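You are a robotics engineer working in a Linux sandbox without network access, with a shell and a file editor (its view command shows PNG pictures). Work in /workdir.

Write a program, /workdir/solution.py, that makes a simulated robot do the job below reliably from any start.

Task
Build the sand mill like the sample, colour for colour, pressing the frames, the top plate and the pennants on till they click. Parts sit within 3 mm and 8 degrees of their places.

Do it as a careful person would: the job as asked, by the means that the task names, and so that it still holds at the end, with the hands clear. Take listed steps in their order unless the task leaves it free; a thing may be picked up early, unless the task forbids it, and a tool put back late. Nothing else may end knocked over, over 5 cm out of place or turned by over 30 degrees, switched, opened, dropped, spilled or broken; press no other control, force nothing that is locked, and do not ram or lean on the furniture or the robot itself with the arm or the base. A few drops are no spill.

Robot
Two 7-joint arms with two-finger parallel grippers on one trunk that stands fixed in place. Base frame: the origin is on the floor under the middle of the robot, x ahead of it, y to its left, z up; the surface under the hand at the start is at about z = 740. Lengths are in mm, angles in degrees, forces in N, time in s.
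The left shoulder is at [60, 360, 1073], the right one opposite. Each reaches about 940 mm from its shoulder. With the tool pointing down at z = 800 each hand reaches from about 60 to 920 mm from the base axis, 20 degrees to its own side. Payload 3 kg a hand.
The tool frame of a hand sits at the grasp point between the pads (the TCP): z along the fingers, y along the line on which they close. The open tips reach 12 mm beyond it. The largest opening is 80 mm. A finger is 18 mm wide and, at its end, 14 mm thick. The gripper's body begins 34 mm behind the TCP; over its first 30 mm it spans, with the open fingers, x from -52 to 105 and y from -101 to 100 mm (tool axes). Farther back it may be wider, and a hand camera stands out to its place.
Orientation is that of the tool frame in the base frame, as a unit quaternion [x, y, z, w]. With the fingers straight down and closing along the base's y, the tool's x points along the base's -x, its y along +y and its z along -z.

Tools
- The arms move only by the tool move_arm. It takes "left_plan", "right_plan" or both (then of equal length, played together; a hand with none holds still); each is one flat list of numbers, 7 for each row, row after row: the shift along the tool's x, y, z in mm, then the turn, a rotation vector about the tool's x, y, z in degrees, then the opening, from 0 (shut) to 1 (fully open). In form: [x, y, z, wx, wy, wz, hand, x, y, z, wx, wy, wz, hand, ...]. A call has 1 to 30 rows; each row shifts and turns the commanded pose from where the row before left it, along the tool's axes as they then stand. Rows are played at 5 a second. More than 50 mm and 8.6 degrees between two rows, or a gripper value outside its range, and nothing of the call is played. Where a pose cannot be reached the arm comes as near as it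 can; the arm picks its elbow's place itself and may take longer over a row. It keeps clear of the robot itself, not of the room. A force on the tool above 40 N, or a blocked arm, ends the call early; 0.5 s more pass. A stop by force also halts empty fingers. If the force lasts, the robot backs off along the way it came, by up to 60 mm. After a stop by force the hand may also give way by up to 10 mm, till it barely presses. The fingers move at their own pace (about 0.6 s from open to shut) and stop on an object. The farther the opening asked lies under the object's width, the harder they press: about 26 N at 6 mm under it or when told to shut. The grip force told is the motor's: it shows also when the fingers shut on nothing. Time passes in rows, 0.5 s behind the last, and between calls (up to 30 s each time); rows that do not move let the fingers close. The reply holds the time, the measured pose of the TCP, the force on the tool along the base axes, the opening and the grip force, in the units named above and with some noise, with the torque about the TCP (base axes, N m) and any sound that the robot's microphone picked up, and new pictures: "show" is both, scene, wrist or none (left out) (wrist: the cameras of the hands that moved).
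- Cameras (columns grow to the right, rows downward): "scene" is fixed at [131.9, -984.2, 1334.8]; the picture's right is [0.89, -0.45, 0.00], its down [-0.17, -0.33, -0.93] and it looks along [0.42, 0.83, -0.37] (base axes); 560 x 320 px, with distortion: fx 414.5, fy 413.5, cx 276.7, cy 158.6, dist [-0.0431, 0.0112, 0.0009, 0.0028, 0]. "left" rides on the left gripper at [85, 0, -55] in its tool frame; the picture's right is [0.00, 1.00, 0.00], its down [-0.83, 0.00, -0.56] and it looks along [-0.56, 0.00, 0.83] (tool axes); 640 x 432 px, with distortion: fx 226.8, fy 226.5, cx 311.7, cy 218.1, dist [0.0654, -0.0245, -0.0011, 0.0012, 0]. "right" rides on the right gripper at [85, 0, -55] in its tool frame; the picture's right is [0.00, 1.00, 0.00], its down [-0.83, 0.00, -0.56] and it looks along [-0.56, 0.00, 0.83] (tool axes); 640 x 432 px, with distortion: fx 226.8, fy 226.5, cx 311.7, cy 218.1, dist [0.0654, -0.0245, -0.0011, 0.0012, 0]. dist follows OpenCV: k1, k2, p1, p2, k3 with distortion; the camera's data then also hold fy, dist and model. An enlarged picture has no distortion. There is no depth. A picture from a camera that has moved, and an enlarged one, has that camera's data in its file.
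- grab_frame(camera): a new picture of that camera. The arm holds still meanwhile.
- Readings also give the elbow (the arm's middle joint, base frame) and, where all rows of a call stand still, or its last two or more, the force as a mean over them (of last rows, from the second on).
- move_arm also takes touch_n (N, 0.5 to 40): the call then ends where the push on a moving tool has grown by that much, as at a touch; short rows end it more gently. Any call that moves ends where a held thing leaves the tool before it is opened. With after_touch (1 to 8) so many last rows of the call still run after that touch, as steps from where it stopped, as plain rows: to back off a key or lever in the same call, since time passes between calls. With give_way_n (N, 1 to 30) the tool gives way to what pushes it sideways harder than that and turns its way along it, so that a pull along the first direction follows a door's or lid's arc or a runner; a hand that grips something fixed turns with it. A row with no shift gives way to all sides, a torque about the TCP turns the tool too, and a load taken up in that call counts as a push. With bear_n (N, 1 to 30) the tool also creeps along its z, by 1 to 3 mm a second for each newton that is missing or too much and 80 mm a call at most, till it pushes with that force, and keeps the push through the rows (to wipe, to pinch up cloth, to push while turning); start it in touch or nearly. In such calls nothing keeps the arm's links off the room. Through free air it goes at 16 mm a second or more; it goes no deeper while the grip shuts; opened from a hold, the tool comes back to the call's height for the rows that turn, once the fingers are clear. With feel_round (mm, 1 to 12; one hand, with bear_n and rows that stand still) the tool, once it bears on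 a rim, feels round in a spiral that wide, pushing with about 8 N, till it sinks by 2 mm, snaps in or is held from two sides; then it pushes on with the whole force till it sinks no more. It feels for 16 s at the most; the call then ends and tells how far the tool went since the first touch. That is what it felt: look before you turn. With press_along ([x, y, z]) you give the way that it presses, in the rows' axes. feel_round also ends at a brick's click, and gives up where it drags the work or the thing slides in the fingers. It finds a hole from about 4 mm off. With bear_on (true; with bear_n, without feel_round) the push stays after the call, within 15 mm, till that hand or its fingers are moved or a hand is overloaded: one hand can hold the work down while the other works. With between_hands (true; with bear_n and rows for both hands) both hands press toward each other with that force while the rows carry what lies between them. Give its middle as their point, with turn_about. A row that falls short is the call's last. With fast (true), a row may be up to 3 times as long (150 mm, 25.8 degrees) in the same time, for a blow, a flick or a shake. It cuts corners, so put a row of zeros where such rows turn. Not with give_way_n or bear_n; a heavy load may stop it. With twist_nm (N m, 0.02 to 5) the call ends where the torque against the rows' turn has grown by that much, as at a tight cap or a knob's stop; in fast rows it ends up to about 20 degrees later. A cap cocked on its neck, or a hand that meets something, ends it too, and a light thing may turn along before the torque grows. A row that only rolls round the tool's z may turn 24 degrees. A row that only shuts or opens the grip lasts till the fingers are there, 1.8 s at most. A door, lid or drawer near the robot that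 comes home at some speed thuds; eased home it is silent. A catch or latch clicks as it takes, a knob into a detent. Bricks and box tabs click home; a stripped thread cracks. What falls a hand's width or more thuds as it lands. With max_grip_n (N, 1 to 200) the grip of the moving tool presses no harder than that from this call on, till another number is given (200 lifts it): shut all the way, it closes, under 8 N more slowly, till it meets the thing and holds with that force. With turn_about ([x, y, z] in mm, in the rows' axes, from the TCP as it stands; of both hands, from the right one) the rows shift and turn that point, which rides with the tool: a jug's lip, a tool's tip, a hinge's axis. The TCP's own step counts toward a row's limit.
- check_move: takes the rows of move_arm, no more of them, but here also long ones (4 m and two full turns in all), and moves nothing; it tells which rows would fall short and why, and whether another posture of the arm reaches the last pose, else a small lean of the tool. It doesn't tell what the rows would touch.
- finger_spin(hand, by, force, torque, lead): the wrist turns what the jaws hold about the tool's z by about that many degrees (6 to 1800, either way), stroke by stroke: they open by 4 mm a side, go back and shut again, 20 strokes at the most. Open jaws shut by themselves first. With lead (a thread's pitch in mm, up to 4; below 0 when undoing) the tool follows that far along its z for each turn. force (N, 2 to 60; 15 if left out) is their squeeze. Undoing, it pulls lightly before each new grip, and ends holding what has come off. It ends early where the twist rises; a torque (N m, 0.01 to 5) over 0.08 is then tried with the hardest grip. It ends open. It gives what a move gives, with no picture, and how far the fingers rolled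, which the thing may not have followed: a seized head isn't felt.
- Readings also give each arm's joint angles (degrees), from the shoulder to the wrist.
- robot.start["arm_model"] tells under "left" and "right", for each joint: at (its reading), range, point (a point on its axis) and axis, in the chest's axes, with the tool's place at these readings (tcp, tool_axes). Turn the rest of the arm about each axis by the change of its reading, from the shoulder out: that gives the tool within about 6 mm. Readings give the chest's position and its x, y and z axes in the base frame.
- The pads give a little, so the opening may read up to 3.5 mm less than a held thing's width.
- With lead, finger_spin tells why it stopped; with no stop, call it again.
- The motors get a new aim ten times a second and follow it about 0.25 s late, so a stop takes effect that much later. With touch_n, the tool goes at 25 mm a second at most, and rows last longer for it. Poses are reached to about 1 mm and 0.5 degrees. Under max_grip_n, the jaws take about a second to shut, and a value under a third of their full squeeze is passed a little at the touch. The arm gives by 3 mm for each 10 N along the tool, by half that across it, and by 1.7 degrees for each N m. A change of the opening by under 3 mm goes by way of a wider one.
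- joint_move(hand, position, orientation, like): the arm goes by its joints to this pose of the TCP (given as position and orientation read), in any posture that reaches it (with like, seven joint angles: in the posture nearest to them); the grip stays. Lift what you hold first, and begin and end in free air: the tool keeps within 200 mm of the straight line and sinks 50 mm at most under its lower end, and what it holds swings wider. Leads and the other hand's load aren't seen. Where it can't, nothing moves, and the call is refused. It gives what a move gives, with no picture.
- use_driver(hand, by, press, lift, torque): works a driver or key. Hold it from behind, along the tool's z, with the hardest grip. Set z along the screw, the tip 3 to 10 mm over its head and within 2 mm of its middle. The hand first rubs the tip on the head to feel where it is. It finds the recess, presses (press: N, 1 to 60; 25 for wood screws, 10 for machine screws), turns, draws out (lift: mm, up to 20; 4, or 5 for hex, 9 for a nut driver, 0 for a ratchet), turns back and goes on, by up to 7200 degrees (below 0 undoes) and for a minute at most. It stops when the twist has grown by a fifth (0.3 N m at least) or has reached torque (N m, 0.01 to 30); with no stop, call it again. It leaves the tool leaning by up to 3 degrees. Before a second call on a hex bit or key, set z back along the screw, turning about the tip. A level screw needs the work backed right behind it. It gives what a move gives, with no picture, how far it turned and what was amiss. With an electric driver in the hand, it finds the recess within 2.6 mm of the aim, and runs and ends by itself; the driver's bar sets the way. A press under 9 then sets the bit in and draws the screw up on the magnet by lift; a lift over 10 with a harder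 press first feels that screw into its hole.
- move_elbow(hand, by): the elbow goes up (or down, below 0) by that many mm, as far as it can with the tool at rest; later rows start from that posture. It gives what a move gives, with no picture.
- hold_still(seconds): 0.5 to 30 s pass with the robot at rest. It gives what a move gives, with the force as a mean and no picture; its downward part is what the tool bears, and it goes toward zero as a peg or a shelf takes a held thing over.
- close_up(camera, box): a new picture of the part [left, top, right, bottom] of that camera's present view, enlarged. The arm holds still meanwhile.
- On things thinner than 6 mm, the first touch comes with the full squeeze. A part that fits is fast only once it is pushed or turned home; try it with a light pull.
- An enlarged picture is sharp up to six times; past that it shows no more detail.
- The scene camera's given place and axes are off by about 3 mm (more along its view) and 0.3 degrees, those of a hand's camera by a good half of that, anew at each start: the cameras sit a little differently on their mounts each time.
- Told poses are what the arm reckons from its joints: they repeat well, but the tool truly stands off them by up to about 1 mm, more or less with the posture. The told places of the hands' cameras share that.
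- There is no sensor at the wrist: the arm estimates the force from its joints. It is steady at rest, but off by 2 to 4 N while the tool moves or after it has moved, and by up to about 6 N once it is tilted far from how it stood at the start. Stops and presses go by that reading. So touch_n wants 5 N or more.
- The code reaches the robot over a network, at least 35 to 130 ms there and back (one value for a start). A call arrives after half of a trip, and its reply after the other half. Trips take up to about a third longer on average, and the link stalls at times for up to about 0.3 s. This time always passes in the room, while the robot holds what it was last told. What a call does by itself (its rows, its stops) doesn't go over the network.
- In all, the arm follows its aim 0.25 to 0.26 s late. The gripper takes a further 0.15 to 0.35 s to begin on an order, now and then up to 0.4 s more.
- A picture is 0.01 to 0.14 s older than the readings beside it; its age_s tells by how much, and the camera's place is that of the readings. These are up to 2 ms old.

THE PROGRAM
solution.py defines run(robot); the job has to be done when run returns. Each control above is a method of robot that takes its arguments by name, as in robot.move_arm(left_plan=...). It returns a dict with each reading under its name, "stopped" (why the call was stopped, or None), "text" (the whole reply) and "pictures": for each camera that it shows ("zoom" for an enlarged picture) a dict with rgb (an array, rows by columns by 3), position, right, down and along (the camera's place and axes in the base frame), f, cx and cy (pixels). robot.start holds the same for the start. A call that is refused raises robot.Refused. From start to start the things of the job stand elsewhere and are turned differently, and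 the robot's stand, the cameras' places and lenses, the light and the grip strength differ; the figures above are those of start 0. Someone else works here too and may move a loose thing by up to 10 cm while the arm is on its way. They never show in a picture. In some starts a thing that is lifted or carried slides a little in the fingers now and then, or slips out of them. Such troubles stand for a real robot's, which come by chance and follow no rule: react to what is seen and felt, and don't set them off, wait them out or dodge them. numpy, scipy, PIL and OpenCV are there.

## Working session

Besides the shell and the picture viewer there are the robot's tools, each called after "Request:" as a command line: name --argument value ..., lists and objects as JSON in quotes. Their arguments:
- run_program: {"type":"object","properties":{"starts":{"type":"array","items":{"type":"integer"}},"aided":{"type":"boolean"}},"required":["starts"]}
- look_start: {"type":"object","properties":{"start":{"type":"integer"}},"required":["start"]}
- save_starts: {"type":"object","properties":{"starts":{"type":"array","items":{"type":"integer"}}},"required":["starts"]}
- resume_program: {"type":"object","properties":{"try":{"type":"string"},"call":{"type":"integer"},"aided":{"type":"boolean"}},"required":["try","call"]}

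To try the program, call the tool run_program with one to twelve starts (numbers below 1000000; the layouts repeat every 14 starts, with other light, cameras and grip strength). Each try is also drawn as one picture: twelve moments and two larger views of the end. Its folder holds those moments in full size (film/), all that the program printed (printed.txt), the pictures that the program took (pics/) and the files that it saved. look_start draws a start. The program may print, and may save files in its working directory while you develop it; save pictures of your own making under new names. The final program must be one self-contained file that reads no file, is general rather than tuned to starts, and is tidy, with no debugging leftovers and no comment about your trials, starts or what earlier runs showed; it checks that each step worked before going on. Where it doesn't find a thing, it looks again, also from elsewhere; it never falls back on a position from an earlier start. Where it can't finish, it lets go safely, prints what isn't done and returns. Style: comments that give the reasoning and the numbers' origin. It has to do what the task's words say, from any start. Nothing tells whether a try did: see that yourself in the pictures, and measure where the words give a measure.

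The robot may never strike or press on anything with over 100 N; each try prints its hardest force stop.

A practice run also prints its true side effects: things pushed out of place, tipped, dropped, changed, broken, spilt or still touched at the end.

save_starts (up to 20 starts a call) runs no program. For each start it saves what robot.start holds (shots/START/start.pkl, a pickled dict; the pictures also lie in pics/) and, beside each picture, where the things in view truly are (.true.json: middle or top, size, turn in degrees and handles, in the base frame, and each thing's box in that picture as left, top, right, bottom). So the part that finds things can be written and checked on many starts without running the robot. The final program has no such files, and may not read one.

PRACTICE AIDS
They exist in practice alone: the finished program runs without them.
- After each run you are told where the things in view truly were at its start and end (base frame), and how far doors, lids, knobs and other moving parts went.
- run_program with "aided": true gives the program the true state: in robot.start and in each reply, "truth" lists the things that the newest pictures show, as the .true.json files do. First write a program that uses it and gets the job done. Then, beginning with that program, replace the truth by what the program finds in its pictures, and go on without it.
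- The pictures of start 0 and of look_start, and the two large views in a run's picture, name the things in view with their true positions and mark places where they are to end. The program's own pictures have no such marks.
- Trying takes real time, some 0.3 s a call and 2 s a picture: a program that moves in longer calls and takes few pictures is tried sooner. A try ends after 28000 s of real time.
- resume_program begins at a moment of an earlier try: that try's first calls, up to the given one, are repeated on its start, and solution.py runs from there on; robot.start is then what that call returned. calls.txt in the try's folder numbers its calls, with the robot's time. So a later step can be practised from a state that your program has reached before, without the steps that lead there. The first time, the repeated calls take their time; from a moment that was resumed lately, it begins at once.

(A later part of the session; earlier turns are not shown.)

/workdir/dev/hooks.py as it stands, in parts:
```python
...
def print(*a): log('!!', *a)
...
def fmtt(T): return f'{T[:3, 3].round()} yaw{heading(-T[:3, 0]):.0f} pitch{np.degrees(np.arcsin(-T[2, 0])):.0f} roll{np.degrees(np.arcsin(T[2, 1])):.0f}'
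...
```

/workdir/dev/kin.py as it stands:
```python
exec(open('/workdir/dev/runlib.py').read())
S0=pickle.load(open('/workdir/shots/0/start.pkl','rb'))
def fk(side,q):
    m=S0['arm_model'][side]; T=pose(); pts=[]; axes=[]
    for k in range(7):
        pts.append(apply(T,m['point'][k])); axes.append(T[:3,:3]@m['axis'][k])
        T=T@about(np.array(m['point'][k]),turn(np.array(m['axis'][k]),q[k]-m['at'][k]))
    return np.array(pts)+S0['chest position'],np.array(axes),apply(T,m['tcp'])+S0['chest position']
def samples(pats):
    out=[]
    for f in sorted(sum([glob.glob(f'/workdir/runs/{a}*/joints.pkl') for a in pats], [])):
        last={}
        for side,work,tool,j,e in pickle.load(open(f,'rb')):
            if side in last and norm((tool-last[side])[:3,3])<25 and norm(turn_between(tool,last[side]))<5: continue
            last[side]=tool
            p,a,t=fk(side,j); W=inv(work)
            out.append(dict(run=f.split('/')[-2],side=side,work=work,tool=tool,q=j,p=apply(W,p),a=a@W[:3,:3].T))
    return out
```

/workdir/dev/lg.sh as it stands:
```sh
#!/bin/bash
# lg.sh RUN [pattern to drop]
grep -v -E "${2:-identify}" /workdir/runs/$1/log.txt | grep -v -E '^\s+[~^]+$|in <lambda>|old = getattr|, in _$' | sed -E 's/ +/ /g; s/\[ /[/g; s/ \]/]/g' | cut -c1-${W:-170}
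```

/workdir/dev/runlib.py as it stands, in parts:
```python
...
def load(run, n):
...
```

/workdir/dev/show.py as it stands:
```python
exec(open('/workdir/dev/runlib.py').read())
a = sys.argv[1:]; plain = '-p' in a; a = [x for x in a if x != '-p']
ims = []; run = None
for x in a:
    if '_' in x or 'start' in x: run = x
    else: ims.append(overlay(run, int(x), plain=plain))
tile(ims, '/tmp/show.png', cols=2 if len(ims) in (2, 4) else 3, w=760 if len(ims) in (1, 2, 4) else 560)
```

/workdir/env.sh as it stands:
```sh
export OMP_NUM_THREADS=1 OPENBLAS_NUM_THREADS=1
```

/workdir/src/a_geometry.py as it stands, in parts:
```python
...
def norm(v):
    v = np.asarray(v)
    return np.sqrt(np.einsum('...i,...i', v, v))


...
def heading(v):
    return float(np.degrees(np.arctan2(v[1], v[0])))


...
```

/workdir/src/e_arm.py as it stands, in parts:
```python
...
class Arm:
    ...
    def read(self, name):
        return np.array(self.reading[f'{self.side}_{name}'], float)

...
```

```bash
cd /workdir && . ./env.sh && python3 - <<'E'
exec(open('/workdir/dev/kin.py').read())
np.set_printoptions(precision=0, suppress=True, linewidth=200)
D=[d for d in pickle.load(open('/tmp/kin.pkl','rb')) if d['run']=='027_start7' and d['side']=='left']
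for d in D[-22:]:
    print(fmtt(d['tool']),d['q'],'elbow',d['p'][3],'wrist',d['p'][5],'hub',d['p'][5]-130*d['a'][5])
print(D[0]['p'][0])
E
cat dev/sim.py | head -70
```

```text
[-573.   18.  327.] yaw45 pitch0 roll-0 [ 12. -71.  -6. 168.  -6.  82.  11.] elbow [-965. -260.  503.] wrist [-646.  -32.  534.] hub [-573. -139.  535.]
[-21. -66.  64.] yaw90 pitch60 roll0 [ 79.  66. -38.  76. -28.  62. 119.] elbow [-442. -254.  390.] wrist [ -97. -225.  204.] hub [-160. -282.  105.]
[-21. -21.  64.] yaw90 pitch60 roll0 [ 80.  69. -45.  79. -22.  56. 114.] elbow [-441. -255.  382.] wrist [-100. -182.  200.] hub [-154. -242.   97.]
[-21. -66.  65.] yaw91 pitch60 roll-0 [ 83.  69. -44.  77. -21.  60. 116.] elbow [-447. -269.  380.] wrist [-100. -226.  201.] hub [-156. -285.  100.]
[-21. -65. 116.] yaw90 pitch59 roll0 [ 85.  63. -45.  80. -22.  60. 113.] elbow [-457. -271.  413.] wrist [-102. -226.  251.] hub [-153. -286.  148.]
[-22. -21. 116.] yaw90 pitch60 roll-0 [ 82.  63. -46.  83. -23.  56. 112.] elbow [-451. -258.  416.] wrist [-104. -184.  249.] hub [-153. -243.  144.]
[-21. -66. 115.] yaw90 pitch60 roll0 [ 85.  64. -45.  80. -22.  61. 113.] elbow [-456. -272.  410.] wrist [-101. -229.  249.] hub [-153. -288.  145.]
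[-21. -65. 192.] yaw-90 pitch-60 roll-0 [ 69.  47. -22.  80. -46.  73. -61.] elbow [-461. -209.  481.] wrist [ -98. -224.  332.] hub [-162. -280.  234.]
[-21. -20. 168.] yaw-90 pitch-60 roll-0 [ 66.  48. -22.  82. -48.  68. -60.] elbow [-453. -193.  475.] wrist [ -97. -177.  311.] hub [-162. -234.  213.]
[-21. -66. 168.] yaw-90 pitch-60 roll0 [ 68.  49. -21.  80. -47.  72. -59.] elbow [-456. -208.  471.] wrist [ -97. -222.  312.] hub [-164. -278.  215.]
[-572.   14.  328.] yaw45 pitch0 roll-0 [ 36. -76. -23. 167. -22.  88.  31.] elbow [-1023.  -138.   469.] wrist [-658.   -9.  534.] hub [-625. -135.  534.]
[-22. -63.  62.] yaw89 pitch60 roll0 [ 79.  66. -38.  77. -28.  61. 119.] elbow [-442. -254.  390.] wrist [ -98. -222.  203.] hub [-161. -279.  104.]
[-21. -21.  65.] yaw90 pitch60 roll-0 [ 82.  70. -47.  79. -19.  55. 113.] elbow [-442. -259.  379.] wrist [-101. -182.  199.] hub [-153. -242.   96.]
[-21. -65.  63.] yaw91 pitch60 roll-0 [ 84.  70. -46.  77. -18.  59. 115.] elbow [-449. -274.  374.] wrist [-101. -226.  197.] hub [-155. -285.   95.]
[-409.  -11.  328.] yaw40 pitch12 roll13 [ 86. -56. -42. 152. -50.  84.  66.] elbow [-868.   67.  551.] wrist [-489.  -37.  537.] hub [-544. -150.  501.]
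[-409.  -10.  359.] yaw41 pitch12 roll13 [ 86. -56. -39. 148. -48.  88.  65.] elbow [-868.   66.  552.] wrist [-490.  -39.  567.] hub [-541. -153.  531.]
[   0. -113.  286.] yaw90 pitch10 roll-0 [ 79.  47. -51.  70.  25.  76.  78.] elbow [-475. -216.  498.] wrist [ -86. -167.  486.] hub [ -59. -293.  464.]
[-571.   17.  327.] yaw45 pitch-0 roll-0 [ 39. -77. -26. 166. -25.  89.  33.] elbow [-1026.  -118.   464.] wrist [-657.   -2.  534.] hub [-629. -129.  535.]
[-733. -118.  321.]
"""kinematic stand-in for the robot, to try the planner offline"""
exec(open('/workdir/dev/runlib.py').read())
COM = {FRAME:(0,0,24), WHEEL:(0,0,0), PLATE:(0,0,5), PAN:(0,0,5), PAIL:(0,0,12), HOPPER:(0,0,24), SIEVE:(0,0,6), PENNANT:(1,0,17)}
def drop(kind, T, relief=None, rng=np.random.default_rng(0), n=400):
    """crude quasi-static settling on the height map"""
    P = kind.shape.points[::3] - COM[kind]; c = apply(T, COM[kind]); R = T[:3,:3]
    def h(R, c):
        Q = P @ R.T + c * (1,1,0); f = floor_z(Q)
        if relief is not None: f = np.maximum(f, relief.fill[relief.cell(Q)])
        return (f - Q[:,2]).max()
    z = h(R, c)
    for k in range(n):
        s = rng.choice([.004,.02,.06]); R2 = rotation_by(rng.normal(0, s, 3) * (1,1,.2)) @ R; c2 = c + rng.normal(0, 25*s, 3); z2 = h(R2, c2)
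        if z2 + .08 * norm((c2-c)[:2]) < z: R, c, z = R2, c2, z2
    return pose(R, np.r_[c[:2], z] - R @ COM[kind])
class Sim(Builder):
    verbose = True
    def __init__(s, d):
        super().__init__(FakeRobot()); s.rows = 0; s.moves = []
        for p, T, dn in zip((s.foot, *s.parts), d['poses'], d['done']): p.pose, p.done = T, dn
        for a in s.arms:
            a.work = d['work']; a.play = functools.partial(s.play, a); a.wait = lambda t: None; s.play(a, [a.rest])
        s.arm = s.arms[0]
    def play(s, a, poses, **o):
        T = a.aim = poses[-1]; B = a.work @ T; s.rows += len(poses) + 3
        a.reading[a.side+'_position'] = B[:3,3]; a.reading[a.side+'_orientation'] = Rotation.from_matrix(B[:3,:3]).as_quat()
        a.reading[a.side+'_finger_gap'] = max(a.opening, s.w - .5) if s.load and a is s.arm else a.opening
    def measure(s, part):
        if s.fresh: part.pose = drop(part.kind, part.pose)
        s.fresh = True
    def measure_held(s): pass
    def measure_base(s, b): pass
    def look_round(s, *a): pass
    def check(s, part): part.pose = part.place
    def search(s, part): raise Trouble('not found')
    def lower(s, kind, target): s.arm.go(target); s.arm.clicks += kind.clicks; return True
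    def carry_out(s, part, m):
        s.w = m.width; s.fresh = False; s.moves.append((part, m))
        if s.verbose and (s.verbose > 1 or not m.seats or m.cost > 8): print(f'  {time.process_time():.0f}s', part, 'seat' if m.seats else 'ASIDE', m.arm.side, 'c%.1f w%.0f s%.0f' % (m.cost, m.width, m.slide), fmtt(m.pick), '->', fmtt(m.put))
        super().carry_out(part, m)
def layout(run):
    import re
    run = sorted(glob.glob(f'/workdir/runs/{run}'))[0]
    n = int(re.search(r'p(\d+)\] MOVE', open(run + '/log.txt').read())[1])
    return pickle.load(open(f'{run}/v{n+1:03d}.pkl', 'rb'))
def truth_layout(s):
    import json
    T = {}
    for f in glob.glob(f'/workdir/shots/{s}/pics/*.true.json'):
        d = json.load(open(f)); d = d if isinstance(d, list) else d['things']
        for t in d: T[(t['name'], tuple(t['centre']))] = t
    S = [t for t in T.values() if t['name'] == 'sample mill'][0]
    W = shift(*S['centre'][:2], 752) @ turn(Z, S['yaw']) @ shift(-190, -78, 0); poses = [pose()]; ts = list(T.values())
    for p in mill_parts()[1:]:
        t = [t for t in ts if t['name'].startswith(p.colours[-1]) and t['name'].endswith(p.kind.name)][0]; ts.remove(t)
        c = apply(inv(W), t['centre']); R = turn(Z, t['yaw'] - S['yaw'])
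        if p.kind is not WHEEL and t['tilt'] > 3:
            R = turn(X, -t['tilt'] * np.sign(c[1])) @ R if t['tilt'] < 45 else R @ turn(X, t['tilt'])
        P = shift(c) @ R @ shift(-p.kind.shape.centre); poses.append(raised(P, -gap_below(p.kind, P)))
    return dict(poses=poses, done=[True] + [False] * 13, work=W)
```

```bash
cd /workdir && . ./env.sh && python3 - <<'E'
exec(open('/workdir/dev/kin.py').read())
Q=[q for q in pickle.load(open('runs/027_start26/joints.pkl','rb')) if q[0]=='left']
n=0
for side,work,tool,j,e in Q:
    if norm(tool[:2,3]-(-19,0))<6 and tool[2,3]<80:
        print(tool[:3,3], '%.2f'%heading(-tool[:3,0])); n+=1
        if n>38: break
E
grep -h "lower" runs/02[1367]*/log.txt | awk '{print $5}' | sort | uniq -c; for f in runs/02[1367]*/log.txt; do awk -v f=$f '/MOVE/{m=$5" "$6} /lower False/{print f, m, $0}' $f; done | sed -E 's/ +/ /g' | cut -c6-140
```

```text
[-18.89  -0.17  78.2 ] -0.09
[-19.49  -0.38  45.9 ] 1.80
[-18.58  -0.76  43.8 ] 1.31
[-18.58  -0.66  42.2 ] 1.31
[-18.49  -0.46  41.7 ] 1.33
[-19.88  -0.59  57.  ] 1.33
[-19.17  -1.17  76.1 ] 1.33
[-20.79  -0.1   47.1 ] 1.34
[-21.07  -1.41  43.6 ] 1.33
[-20.87  -1.21  41.8 ] 1.51
[-20.78  -1.    41.6 ] 1.51
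[-19.79  -0.29  55.9 ] 1.34
[-19.48  -0.68  76.7 ] 1.34
[-18.19  -0.06  47.1 ] 1.34
[-17.09  -0.53  42.8 ] 1.34
[-17.19  -0.24  41.6 ] 1.34
[-17.     0.07  41.5 ] 1.34
[-19.38  -0.68  56.8 ] 1.40
[-19.39  -0.28  76.7 ] 1.40
[-18.96  -1.97  46.1 ] 1.35
[-19.15  -2.37  43.7 ] 1.30
[-19.15  -2.57  40.9 ] 1.31
[-19.05  -2.57  38.6 ] 1.31
[-19.15  -2.57  36.1 ] 1.31
[-19.05  -2.47  33.5 ] 1.31
[-19.24  -2.68  30.8 ] 1.31
[-19.14  -2.77  28.7 ] 1.30
[-19.25  -2.48  27.4 ] 1.31
[-19.14  -2.67  26.2 ] 1.31
[-19.15  -2.57  26.1 ] 1.30
[-19.05  -2.47  25.9 ] 1.29
[-19.05  -2.47  26.  ] 1.29
[-19.24  -2.78  25.4 ] 1.30
[-19.95  -2.29  60.3 ] 1.40
[-20.78  -0.9   77.  ] 90.86
[-20.89  -0.41  75.9 ] 90.86
[-20.89  -0.31  76.  ] 90.86
[-21.19  -0.41  74.5 ] 90.86
[-20.69  -0.5   73.6 ] 90.86
     21 False
    246 True
021_start10/log.txt green sieve [448s c368 p83] lower False off [ 0.2 -0.3 4.7] F [-0.5 1.3 4.3] calls 7
021_start10/log.txt green sieve [459s c379 p85] lower False off [0.3 0.5 4.4] F [-1.4 0. 5.2] calls 7
021_start10/log.txt green sieve [470s c390 p87] lower False off [0.5 0.4 4.1] F [0.6 0.9 5.8] calls 7
021_start10/log.txt green sieve [482s c401 p89] lower False off [ 0.5 -0. 4.4] F [-0.7 0.2 5. ] calls 7
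021_start8/log.txt blue frame [211s c130 p49] lower False off [0.9 0.2 4.4] F [-3.7 -1.7 2.4] calls 10
023_start0/log.txt purple pail [141s c88 p40] lower False off [-0.1 -0.1 6.2] F [-0.7 0.3 3.3] calls 5
023_start1/log.txt purple pail [102s c82 p38] lower False off [0.1 0.8 6.6] F [-1.5 -1.2 5.1] calls 5
023_start2/log.txt purple pail [112s c83 p38] lower False off [0.6 0.8 6.6] F [-3.8 -1.1 4.9] calls 5
023_start3/log.txt purple pail [109s c85 p39] lower False off [0.4 0.5 4.8] F [-3.8 -1.1 6.1] calls 6
026_start12/log.txt purple pail [142s c87 p40] lower False off [0.2 0.6 6.4] F [-0.8 0.9 5. ] calls 5
026_start13/log.txt white pan [91s c54 p35] lower False off [ 0.1 1. 20.4] F [-1.9 0.3 2.2] calls 4
026_start13/log.txt purple pail [139s c95 p42] lower False off [-0.1 1.3 7.4] F [-1.1 -0.9 5.1] calls 4
026_start13/log.txt orange wheel [403s c300 p74] lower False off [ 0.4 1.4 31.8] F [-1. 0.1 10.2] calls 3
026_start13/log.txt red pennant [683s c519 p105] lower False off [-0.2 0. 8.5] F [-1.6 -0.6 4.8] calls 7
026_start14/log.txt red pennant [774s c532 p128] lower False off [ 0.2 -0.3 8.5] F [-1.9 -2. 6.3] calls 7
026_start9/log.txt purple pail [126s c86 p41] lower False off [-0.2 0.6 7.3] F [0.4 0.3 6.4] calls 4
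027_start21/log.txt purple pail [228s c139 p55] lower False off [-0.5 0. 7.4] F [ 1.3 -1.8 6.5] calls 4
027_start26/log.txt white pan [115s c54 p34] lower False off [ 0.7 0.3 20. ] F [ 1.8 -1.1 4.9] calls 4
027_start26/log.txt white pan [122s c62 p36] lower False off [ 0.4 -0.3 20. ] F [-0.7 0. 6.4] calls 4
027_start26/log.txt white pan [129s c70 p38] lower False off [ 0.6 0.5 19.8] F [1.8 0. 4.6] calls 4
027_start26/log.txt red pennant [677s c509 p108] lower False off [-0.3 -0.2 9.6] F [ 1.4 -0.3 5.5] calls 5
```

```bash
cd /workdir && . ./env.sh && W=220 dev/lg.sh 026_start13 'short at|identify' | sed -n '/c2[7-9][0-9] /,/c36[0-9]/p' | head -30
```

```text
[366s c270 p69] lower True off [-0. -0.2 2.7] F [-2.2 0.6 -2.] calls 7
[369s c274 p70] check green frame [0.1 -0.4 1.8] [-0.1 0. 0.2] s0.91
[381s c284 p70] heard snap
[381s c284 p70] press green frame left [-18. 6. 199.] yaw62 pitch10 roll0 calls 6 z200.6/lag1.3/F[0 0 1] z199.4/lag0.8/F[-1 0 1]
[382s c286 p70] MOVE orange wheel seat left cost 7.4 w36 s0 [-124. 25. 21.] yaw15 pitch10 roll0 -> [-9. 2. 159.] yaw0 pitch10 roll0
[387s c288 p71] measure orange wheel [-135.7 23.8 17.4] y15.4 t3.4 moved[-0.5 1.4 -0.5] s0.81 err[0.1 -0.1 -0.6]
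[394s c294 p72] held d [-0.1 -0.5 -0.8] [-0.2 -0.5 -1.3] gap 34.6 s0.74 err[0.8 -0.3 -1.2]
[398s c296 p73] held d [0.2 0.2 -0.4] [-0. -0.5 -0.1] gap 34.6 s0.88 err[-0. 0.4 -0.1]
[398s c297 p74] base green frame [-20.3 2.1 127.] y0.0 t0.0 d [0.1 -0.3 0.6] s0.79 err[1.5 -0.1 -1.]
[402s c299 p74] heard pop
[403s c300 p74] heard pop
[403s c300 p74] lower False off [0.4 1.4 31.8] F [-1. 0.1 10.2] calls 3
[406s c303 p75] held d [0. 0. -0.] [0. -0. 0.] gap 34.6 s0.85 err[0.1 0.6 -1.]
[406s c304 p76] base green frame [-20.6 2.2 126.5] y-0.3 t0.0 d [-0.3 0. -0.6] s0.77 err[0.2 -0.1 -1.5]
[421s c320 p76] heard snap
[423s c322 p76] lower True off [0.2 -0.1 0.4] F [-0.5 -1.2 3.5] calls 18
[427s c326 p77] check orange wheel [-2.2 -0.1 0.8] [0. -0.4 0.1] s0.90
[445s c339 p77] press blue frame left [-21. -20. 63.] yaw-90 pitch-60 roll-0 calls 9 z62.9/lag5.7/F[-3 -2 10] z62.9/lag6.4/F[-3 -1 12]
[455s c346 p77] heard snap
[462s c355 p77] press red frame left [-20. -19. 90.] yaw-90 pitch-60 roll-0 calls 9 z89.9/lag5.4/F[-2 2 8] z89.9/lag6.1/F[-2 2 10]
[466s c359 p77] MOVE white top plate seat left cost 8.0 w48 s0 [-98. -84. 16.] yaw-0 pitch10 roll-0 -> [-32. 2. 195.] yaw-0 pitch10 roll0
[473s c361 p78] measure white top plate [-86. -83.5 -1.] y-0.4 t0.0 moved[0.6 0.8 -0.4] s0.88 err[0.4 -0.1 -1.]
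```

```bash
cd /workdir && . ./env.sh && W=200 dev/lg.sh 026_start14 'short at' | grep -E "pennant|!!|STOP|heard" | grep -v "heard snap$" | head -40; ls runs/026_start14/ | grep -v pkl; ls runs/026_start14/film
```

```text
[15s c24 p20] identify [-133. -171. 15.] 35 -> red pennant 0.04 [-88.2 -173.1 -11.9] y175.9 t0.0 err[-260.2 -27.1 0.2] 4.4s
[15s c24 p20] identify [-58. -171. 15.] 35 -> red pennant 0.04 [-83.7 -175. -11.9] y176.2 t0.1 err[-255.5 -29. 0.3] 4.3s
[15s c24 p20] identify [76. 102. 15.] 35 -> red pennant 0.55 [27.1 111.7 13.8] y88.3 t89.2 err[-107.7 261.9 -8.2] 3.5s
[15s c25 p21] identify [57. 116. 10.] 12 -> red pennant 0.86 [28. 117.1 9.] y88.7 t89.3 err[-106.9 267.3 -13.1] 2.6s
[48s c30 p25] identify [-283. -167. 15.] 35 -> red pennant 0.04 [-326.3 -131.1 -12.] y-79.5 t0.1 err[-490.2 7.6 0.2] 3.8s
[48s c30 p25] identify [-74. -170. 15.] 35 -> red pennant 0.04 [-80.1 -172.6 -11.9] y-52.7 t0.0 err[-241. -32.6 0.2] 3.5s
[48s c30 p25] identify [-141. -170. 15.] 35 -> red pennant 0.04 [-152.8 -173.4 -11.9] y4.1 t0.0 err[-311. -27.5 0.3] 3.7s
[48s c30 p25] identify [-291. -104. 15.] 35 -> red pennant 0.04 [-262.3 -101.1 0.2] y-94.0 t0.1 err[-427.8 37.5 12.3] 3.5s
[48s c30 p25] identify [-285. -46. 15.] 35 -> red pennant 0.04 [-264. -6.4 0.1] y-84.5 t0.1 err[-428.4 132.2 12.3] 3.4s
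[79s c35 p28] identify [160. -143. 15.] 35 -> red pennant 0.94 [173.6 -147.4 -11.9] y176.3 t0.2 err[1.6 -1.4 0.3] 0.8s
[79s c36 p29] identify [167. -147. 18.] 12 -> red pennant 0.95 [173.2 -147.3 -11.8] y176.5 t0.2 err[1.2 -1.3 0.3] 0.7s
[144s c81 p38] STOP left stopped in row 14 (left hand): the held thing left the tool; the commanded pose is now the measured one [] [52. -24. 69.] yaw15 pitch18 roll5 [25.3 52.9 4.2 80.5 12.1 31. -56.
[144s c81 p38] !! purple pail: stopped in row 14 (left hand): the held thing left the tool; the commanded pose is now the measured one
[465s c339 p83] STOP left stopped in row 7 (left hand): the held thing left the tool; the commanded pose is now the measured one [] [-136. 5. 172.] yaw0 pitch-0 roll0 [-5.9 46.2 29.8 77.3 -24.1 62.6 -
[465s c339 p83] !! orange wheel: stopped in row 7 (left hand): the held thing left the tool; the commanded pose is now the measured one
[477s c348 p87] measure red pennant [26.1 118.4 8.6] y87.0 t88.6 moved[-1.9 1.4 -0.3] s0.50 err[-108.6 268.1 -13.1]
[620s c458 p105] STOP right stopped in row 3 (right hand): the force on the tool changed by as much as was asked; the commanded pose now lies on the row's line, as far along as the tool got [] [157. -
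[620s c458 p105] !! green sieve: stopped in row 3 (right hand): the force on the tool changed by as much as was asked; the commanded pose now lies on the row's line, as far along as the tool got
[631s c467 p109] identify [56. 123. 5.] 15 -> red pennant 0.04 [33.6 79.8 0.1] y-24.1 t0.0 err[-125.3 222.5 12.2] 2.1s
[631s c467 p109] measure red pennant None 
[631s c467 p109] identify [-141. -171. 15.] 35 -> red pennant 0.04 [-119.8 -174.9 -12.] y178.7 t0.0 err[-291.7 -29.3 0.2] 2.7s
[631s c467 p109] identify [77. 103. 15.] 35 -> red pennant 0.04 [103.9 59.7 0.2] y97.2 t0.2 err[-62.1 212. 12.4] 2.5s
[631s c467 p109] identify [-54. -172. 15.] 35 -> red pennant 0.04 [-80.9 -176.9 -11.9] y164.9 t0.2 err[-252.6 -29.6 0.2] 2.5s
[631s c467 p109] identify [-9. -172. 15.] 35 -> red pennant 0.04 [-20.8 -177. -11.8] y-80.8 t0.0 err[-184.7 -38.4 0.3] 2.3s
[631s c467 p109] identify [76. -171. 15.] 35 -> red pennant 0.04 [61.7 -176. -12.] y3.0 t0.0 err[-96.6 -30.1 0.2] 2.3s
[654s c471 p110] identify [-281. -168. 15.] 35 -> red pennant 0.04 [-318.7 -132.1 -12.2] y-97.8 t0.3 err[-484.5 6.6 0.] 2.9s
[654s c471 p110] identify [-119. -170. 15.] 35 -> red pennant 0.04 [-147.1 -169.6 -11.9] y-0.1 t0.0 err[-305.3 -24.1 0.2] 2.9s
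[654s c471 p110] identify [-148. -170. 15.] 35 -> red pennant 0.04 [-152.8 -173.7 -11.9] y11.1 t0.1 err[-311.2 -26.9 0.3] 2.7s
[654s c471 p110] identify [-76. -170. 15.] 35 -> red pennant 0.04 [-72.4 -171.9 -11.9] y-99.8 t0.1 err[-238.6 -33.1 0.2] 3.0s
[654s c471 p110] identify [-292. -109. 15.] 35 -> red pennant 0.04 [-262.4 -116. 0.] y96.3 t0.0 err[-428.2 36.3 12.2] 2.3s
[706s c502 p118] identify [-20. 0. 240.] 35 -> red pennant 0.04 [44.2 109.6 99.] y68.9 t0.0 err[-118.4 261.4 111.1] 3.0s
[712s c504 p119] identify [-140. -154. 15.] 35 -> red pennant 0.04 [-112.1 -167.9 -11.9] y-102.5 t0.1 err[-278.7 -29.1 0.2] 3.1s
[722s c506 p120] identify [-59. -172. 15.] 35 -> red pennant 0.25 [-92.8 -170.5 44.4] y175.0 t156.6 err[-252.3 -22.8 -4.] 2.8s
[722s c507 p121] identify [-87. -168. 14.] 12 -> red pennant 0.22 [-101.7 -170.4 42.2] y173.9 t145.5 err[-255.5 -22.8 -4.5] 1.8s
[722s c507 p121] identify [89. 103. 15.] 35 -> red pennant 0.04 [113.6 71.8 0.3] y158.7 t0.3 err[-58. 219.8 12.4] 3.2s
[732s c509 p122] identify [66. 93. 15.] 35 -> red pennant 0.11 [56.5 56.2 7.1] y-114.8 t88.7 err[-137.7 210.4 -5.4] 3.4s
[744s c512 p123] identify [267. -95. 15.] 35 -> red pennant 0.78 [253.1 -120. 0.1] y40.8 t0.1 err[1.2 -1.8 0.3] 1.1s
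[744s c513 p124] identify [258. -115. 30.] 12 -> red pennant 0.88 [252.9 -119.6 0.1] y40.2 t0.1 err[1. -1.5 0.2] 1.1s
[744s c514 p124] MOVE red pennant seat right cost 1.8 w4 s0 [253. -119. 31.] yaw-140 pitch10 roll0 -> [27. 3. 220.] yaw179 pitch10 roll-0
[753s c516 p125] measure red pennant [254.2 -116.9 0.] y40.0 t0.0 moved[1.3 2.8 -0.] s0.86 err[2.3 1.2 0.2]
calls.txt
film
film.png
log.txt
pics
printed.txt
solution.py
00_0s.png
01_27s.png
02_98s.png
03_124s.png
04_159s.png
05_206s.png
06_290s.png
07_358s.png
08_443s.png
09_552s.png
10_760s.png
11_859s.png
```

```bash
cd /workdir && . ./env.sh && python3 dev/show.py 026_start14 21 20
```

```text
(no output)
```

View /tmp/show.png

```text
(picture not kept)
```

```bash
cd /workdir && . ./env.sh && cat dev/ed.py && git status 2>/dev/null | head -3; cp -r src /tmp/src_027
cat dev/tplan.py; cat dev/plan2.sh
```

```text
import glob
def rep(old, new, n=1):
    hits = [(f, open(f).read()) for f in sorted(glob.glob('/workdir/src/*.py')) + ['/workdir/dev/hooks.py']]
    hits = [(f, s) for f, s in hits if old in s]
    assert sum(s.count(old) for f, s in hits) == n, (old, [(f, s.count(old)) for f, s in hits])
    for f, s in hits: open(f, 'w').write(s.replace(old, new))
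def span(start, end, new):
    hits = [(f, open(f).read()) for f in sorted(glob.glob('/workdir/src/*.py'))]
    hits = [(f, s) for f, s in hits if start in s]
    assert len(hits) == 1 and hits[0][1].count(start) == 1, start
    f, s = hits[0]; i = s.index(start); j = len(s) if end is None else s.index(end, i + 1)
    open(f, 'w').write(s[:i] + new + s[j:])
exec(open('/workdir/dev/sim.py').read())
for run in sys.argv[1:]:
    b = Sim(layout(run) if '_' in run else truth_layout(int(run))); print(run); t = time.process_time()
    for p in b.parts:
        if p.base.done: b.finish(p)
    print(' => missing', [str(p) for p in b.parts if not p.done], 'moves', len(b.moves), 'sec', b.rows // 5, 'cpu %.0f' % (time.process_time() - t), flush=True)
#!/bin/bash
# plan2.sh script "args A" "args B"
cd /workdir; . ./env.sh
timeout 570 python3 $1 $2 > /tmp/a.txt 2>&1 &
timeout 570 python3 $1 $3 > /tmp/b.txt 2>&1; wait
cat /tmp/a.txt /tmp/b.txt | sed -E 's/ +/ /g; s/\. / /g; s/\.\]/]/g; s/\[ /[/g; s/ roll-?0//g; s/ pitch-?0//g'
```

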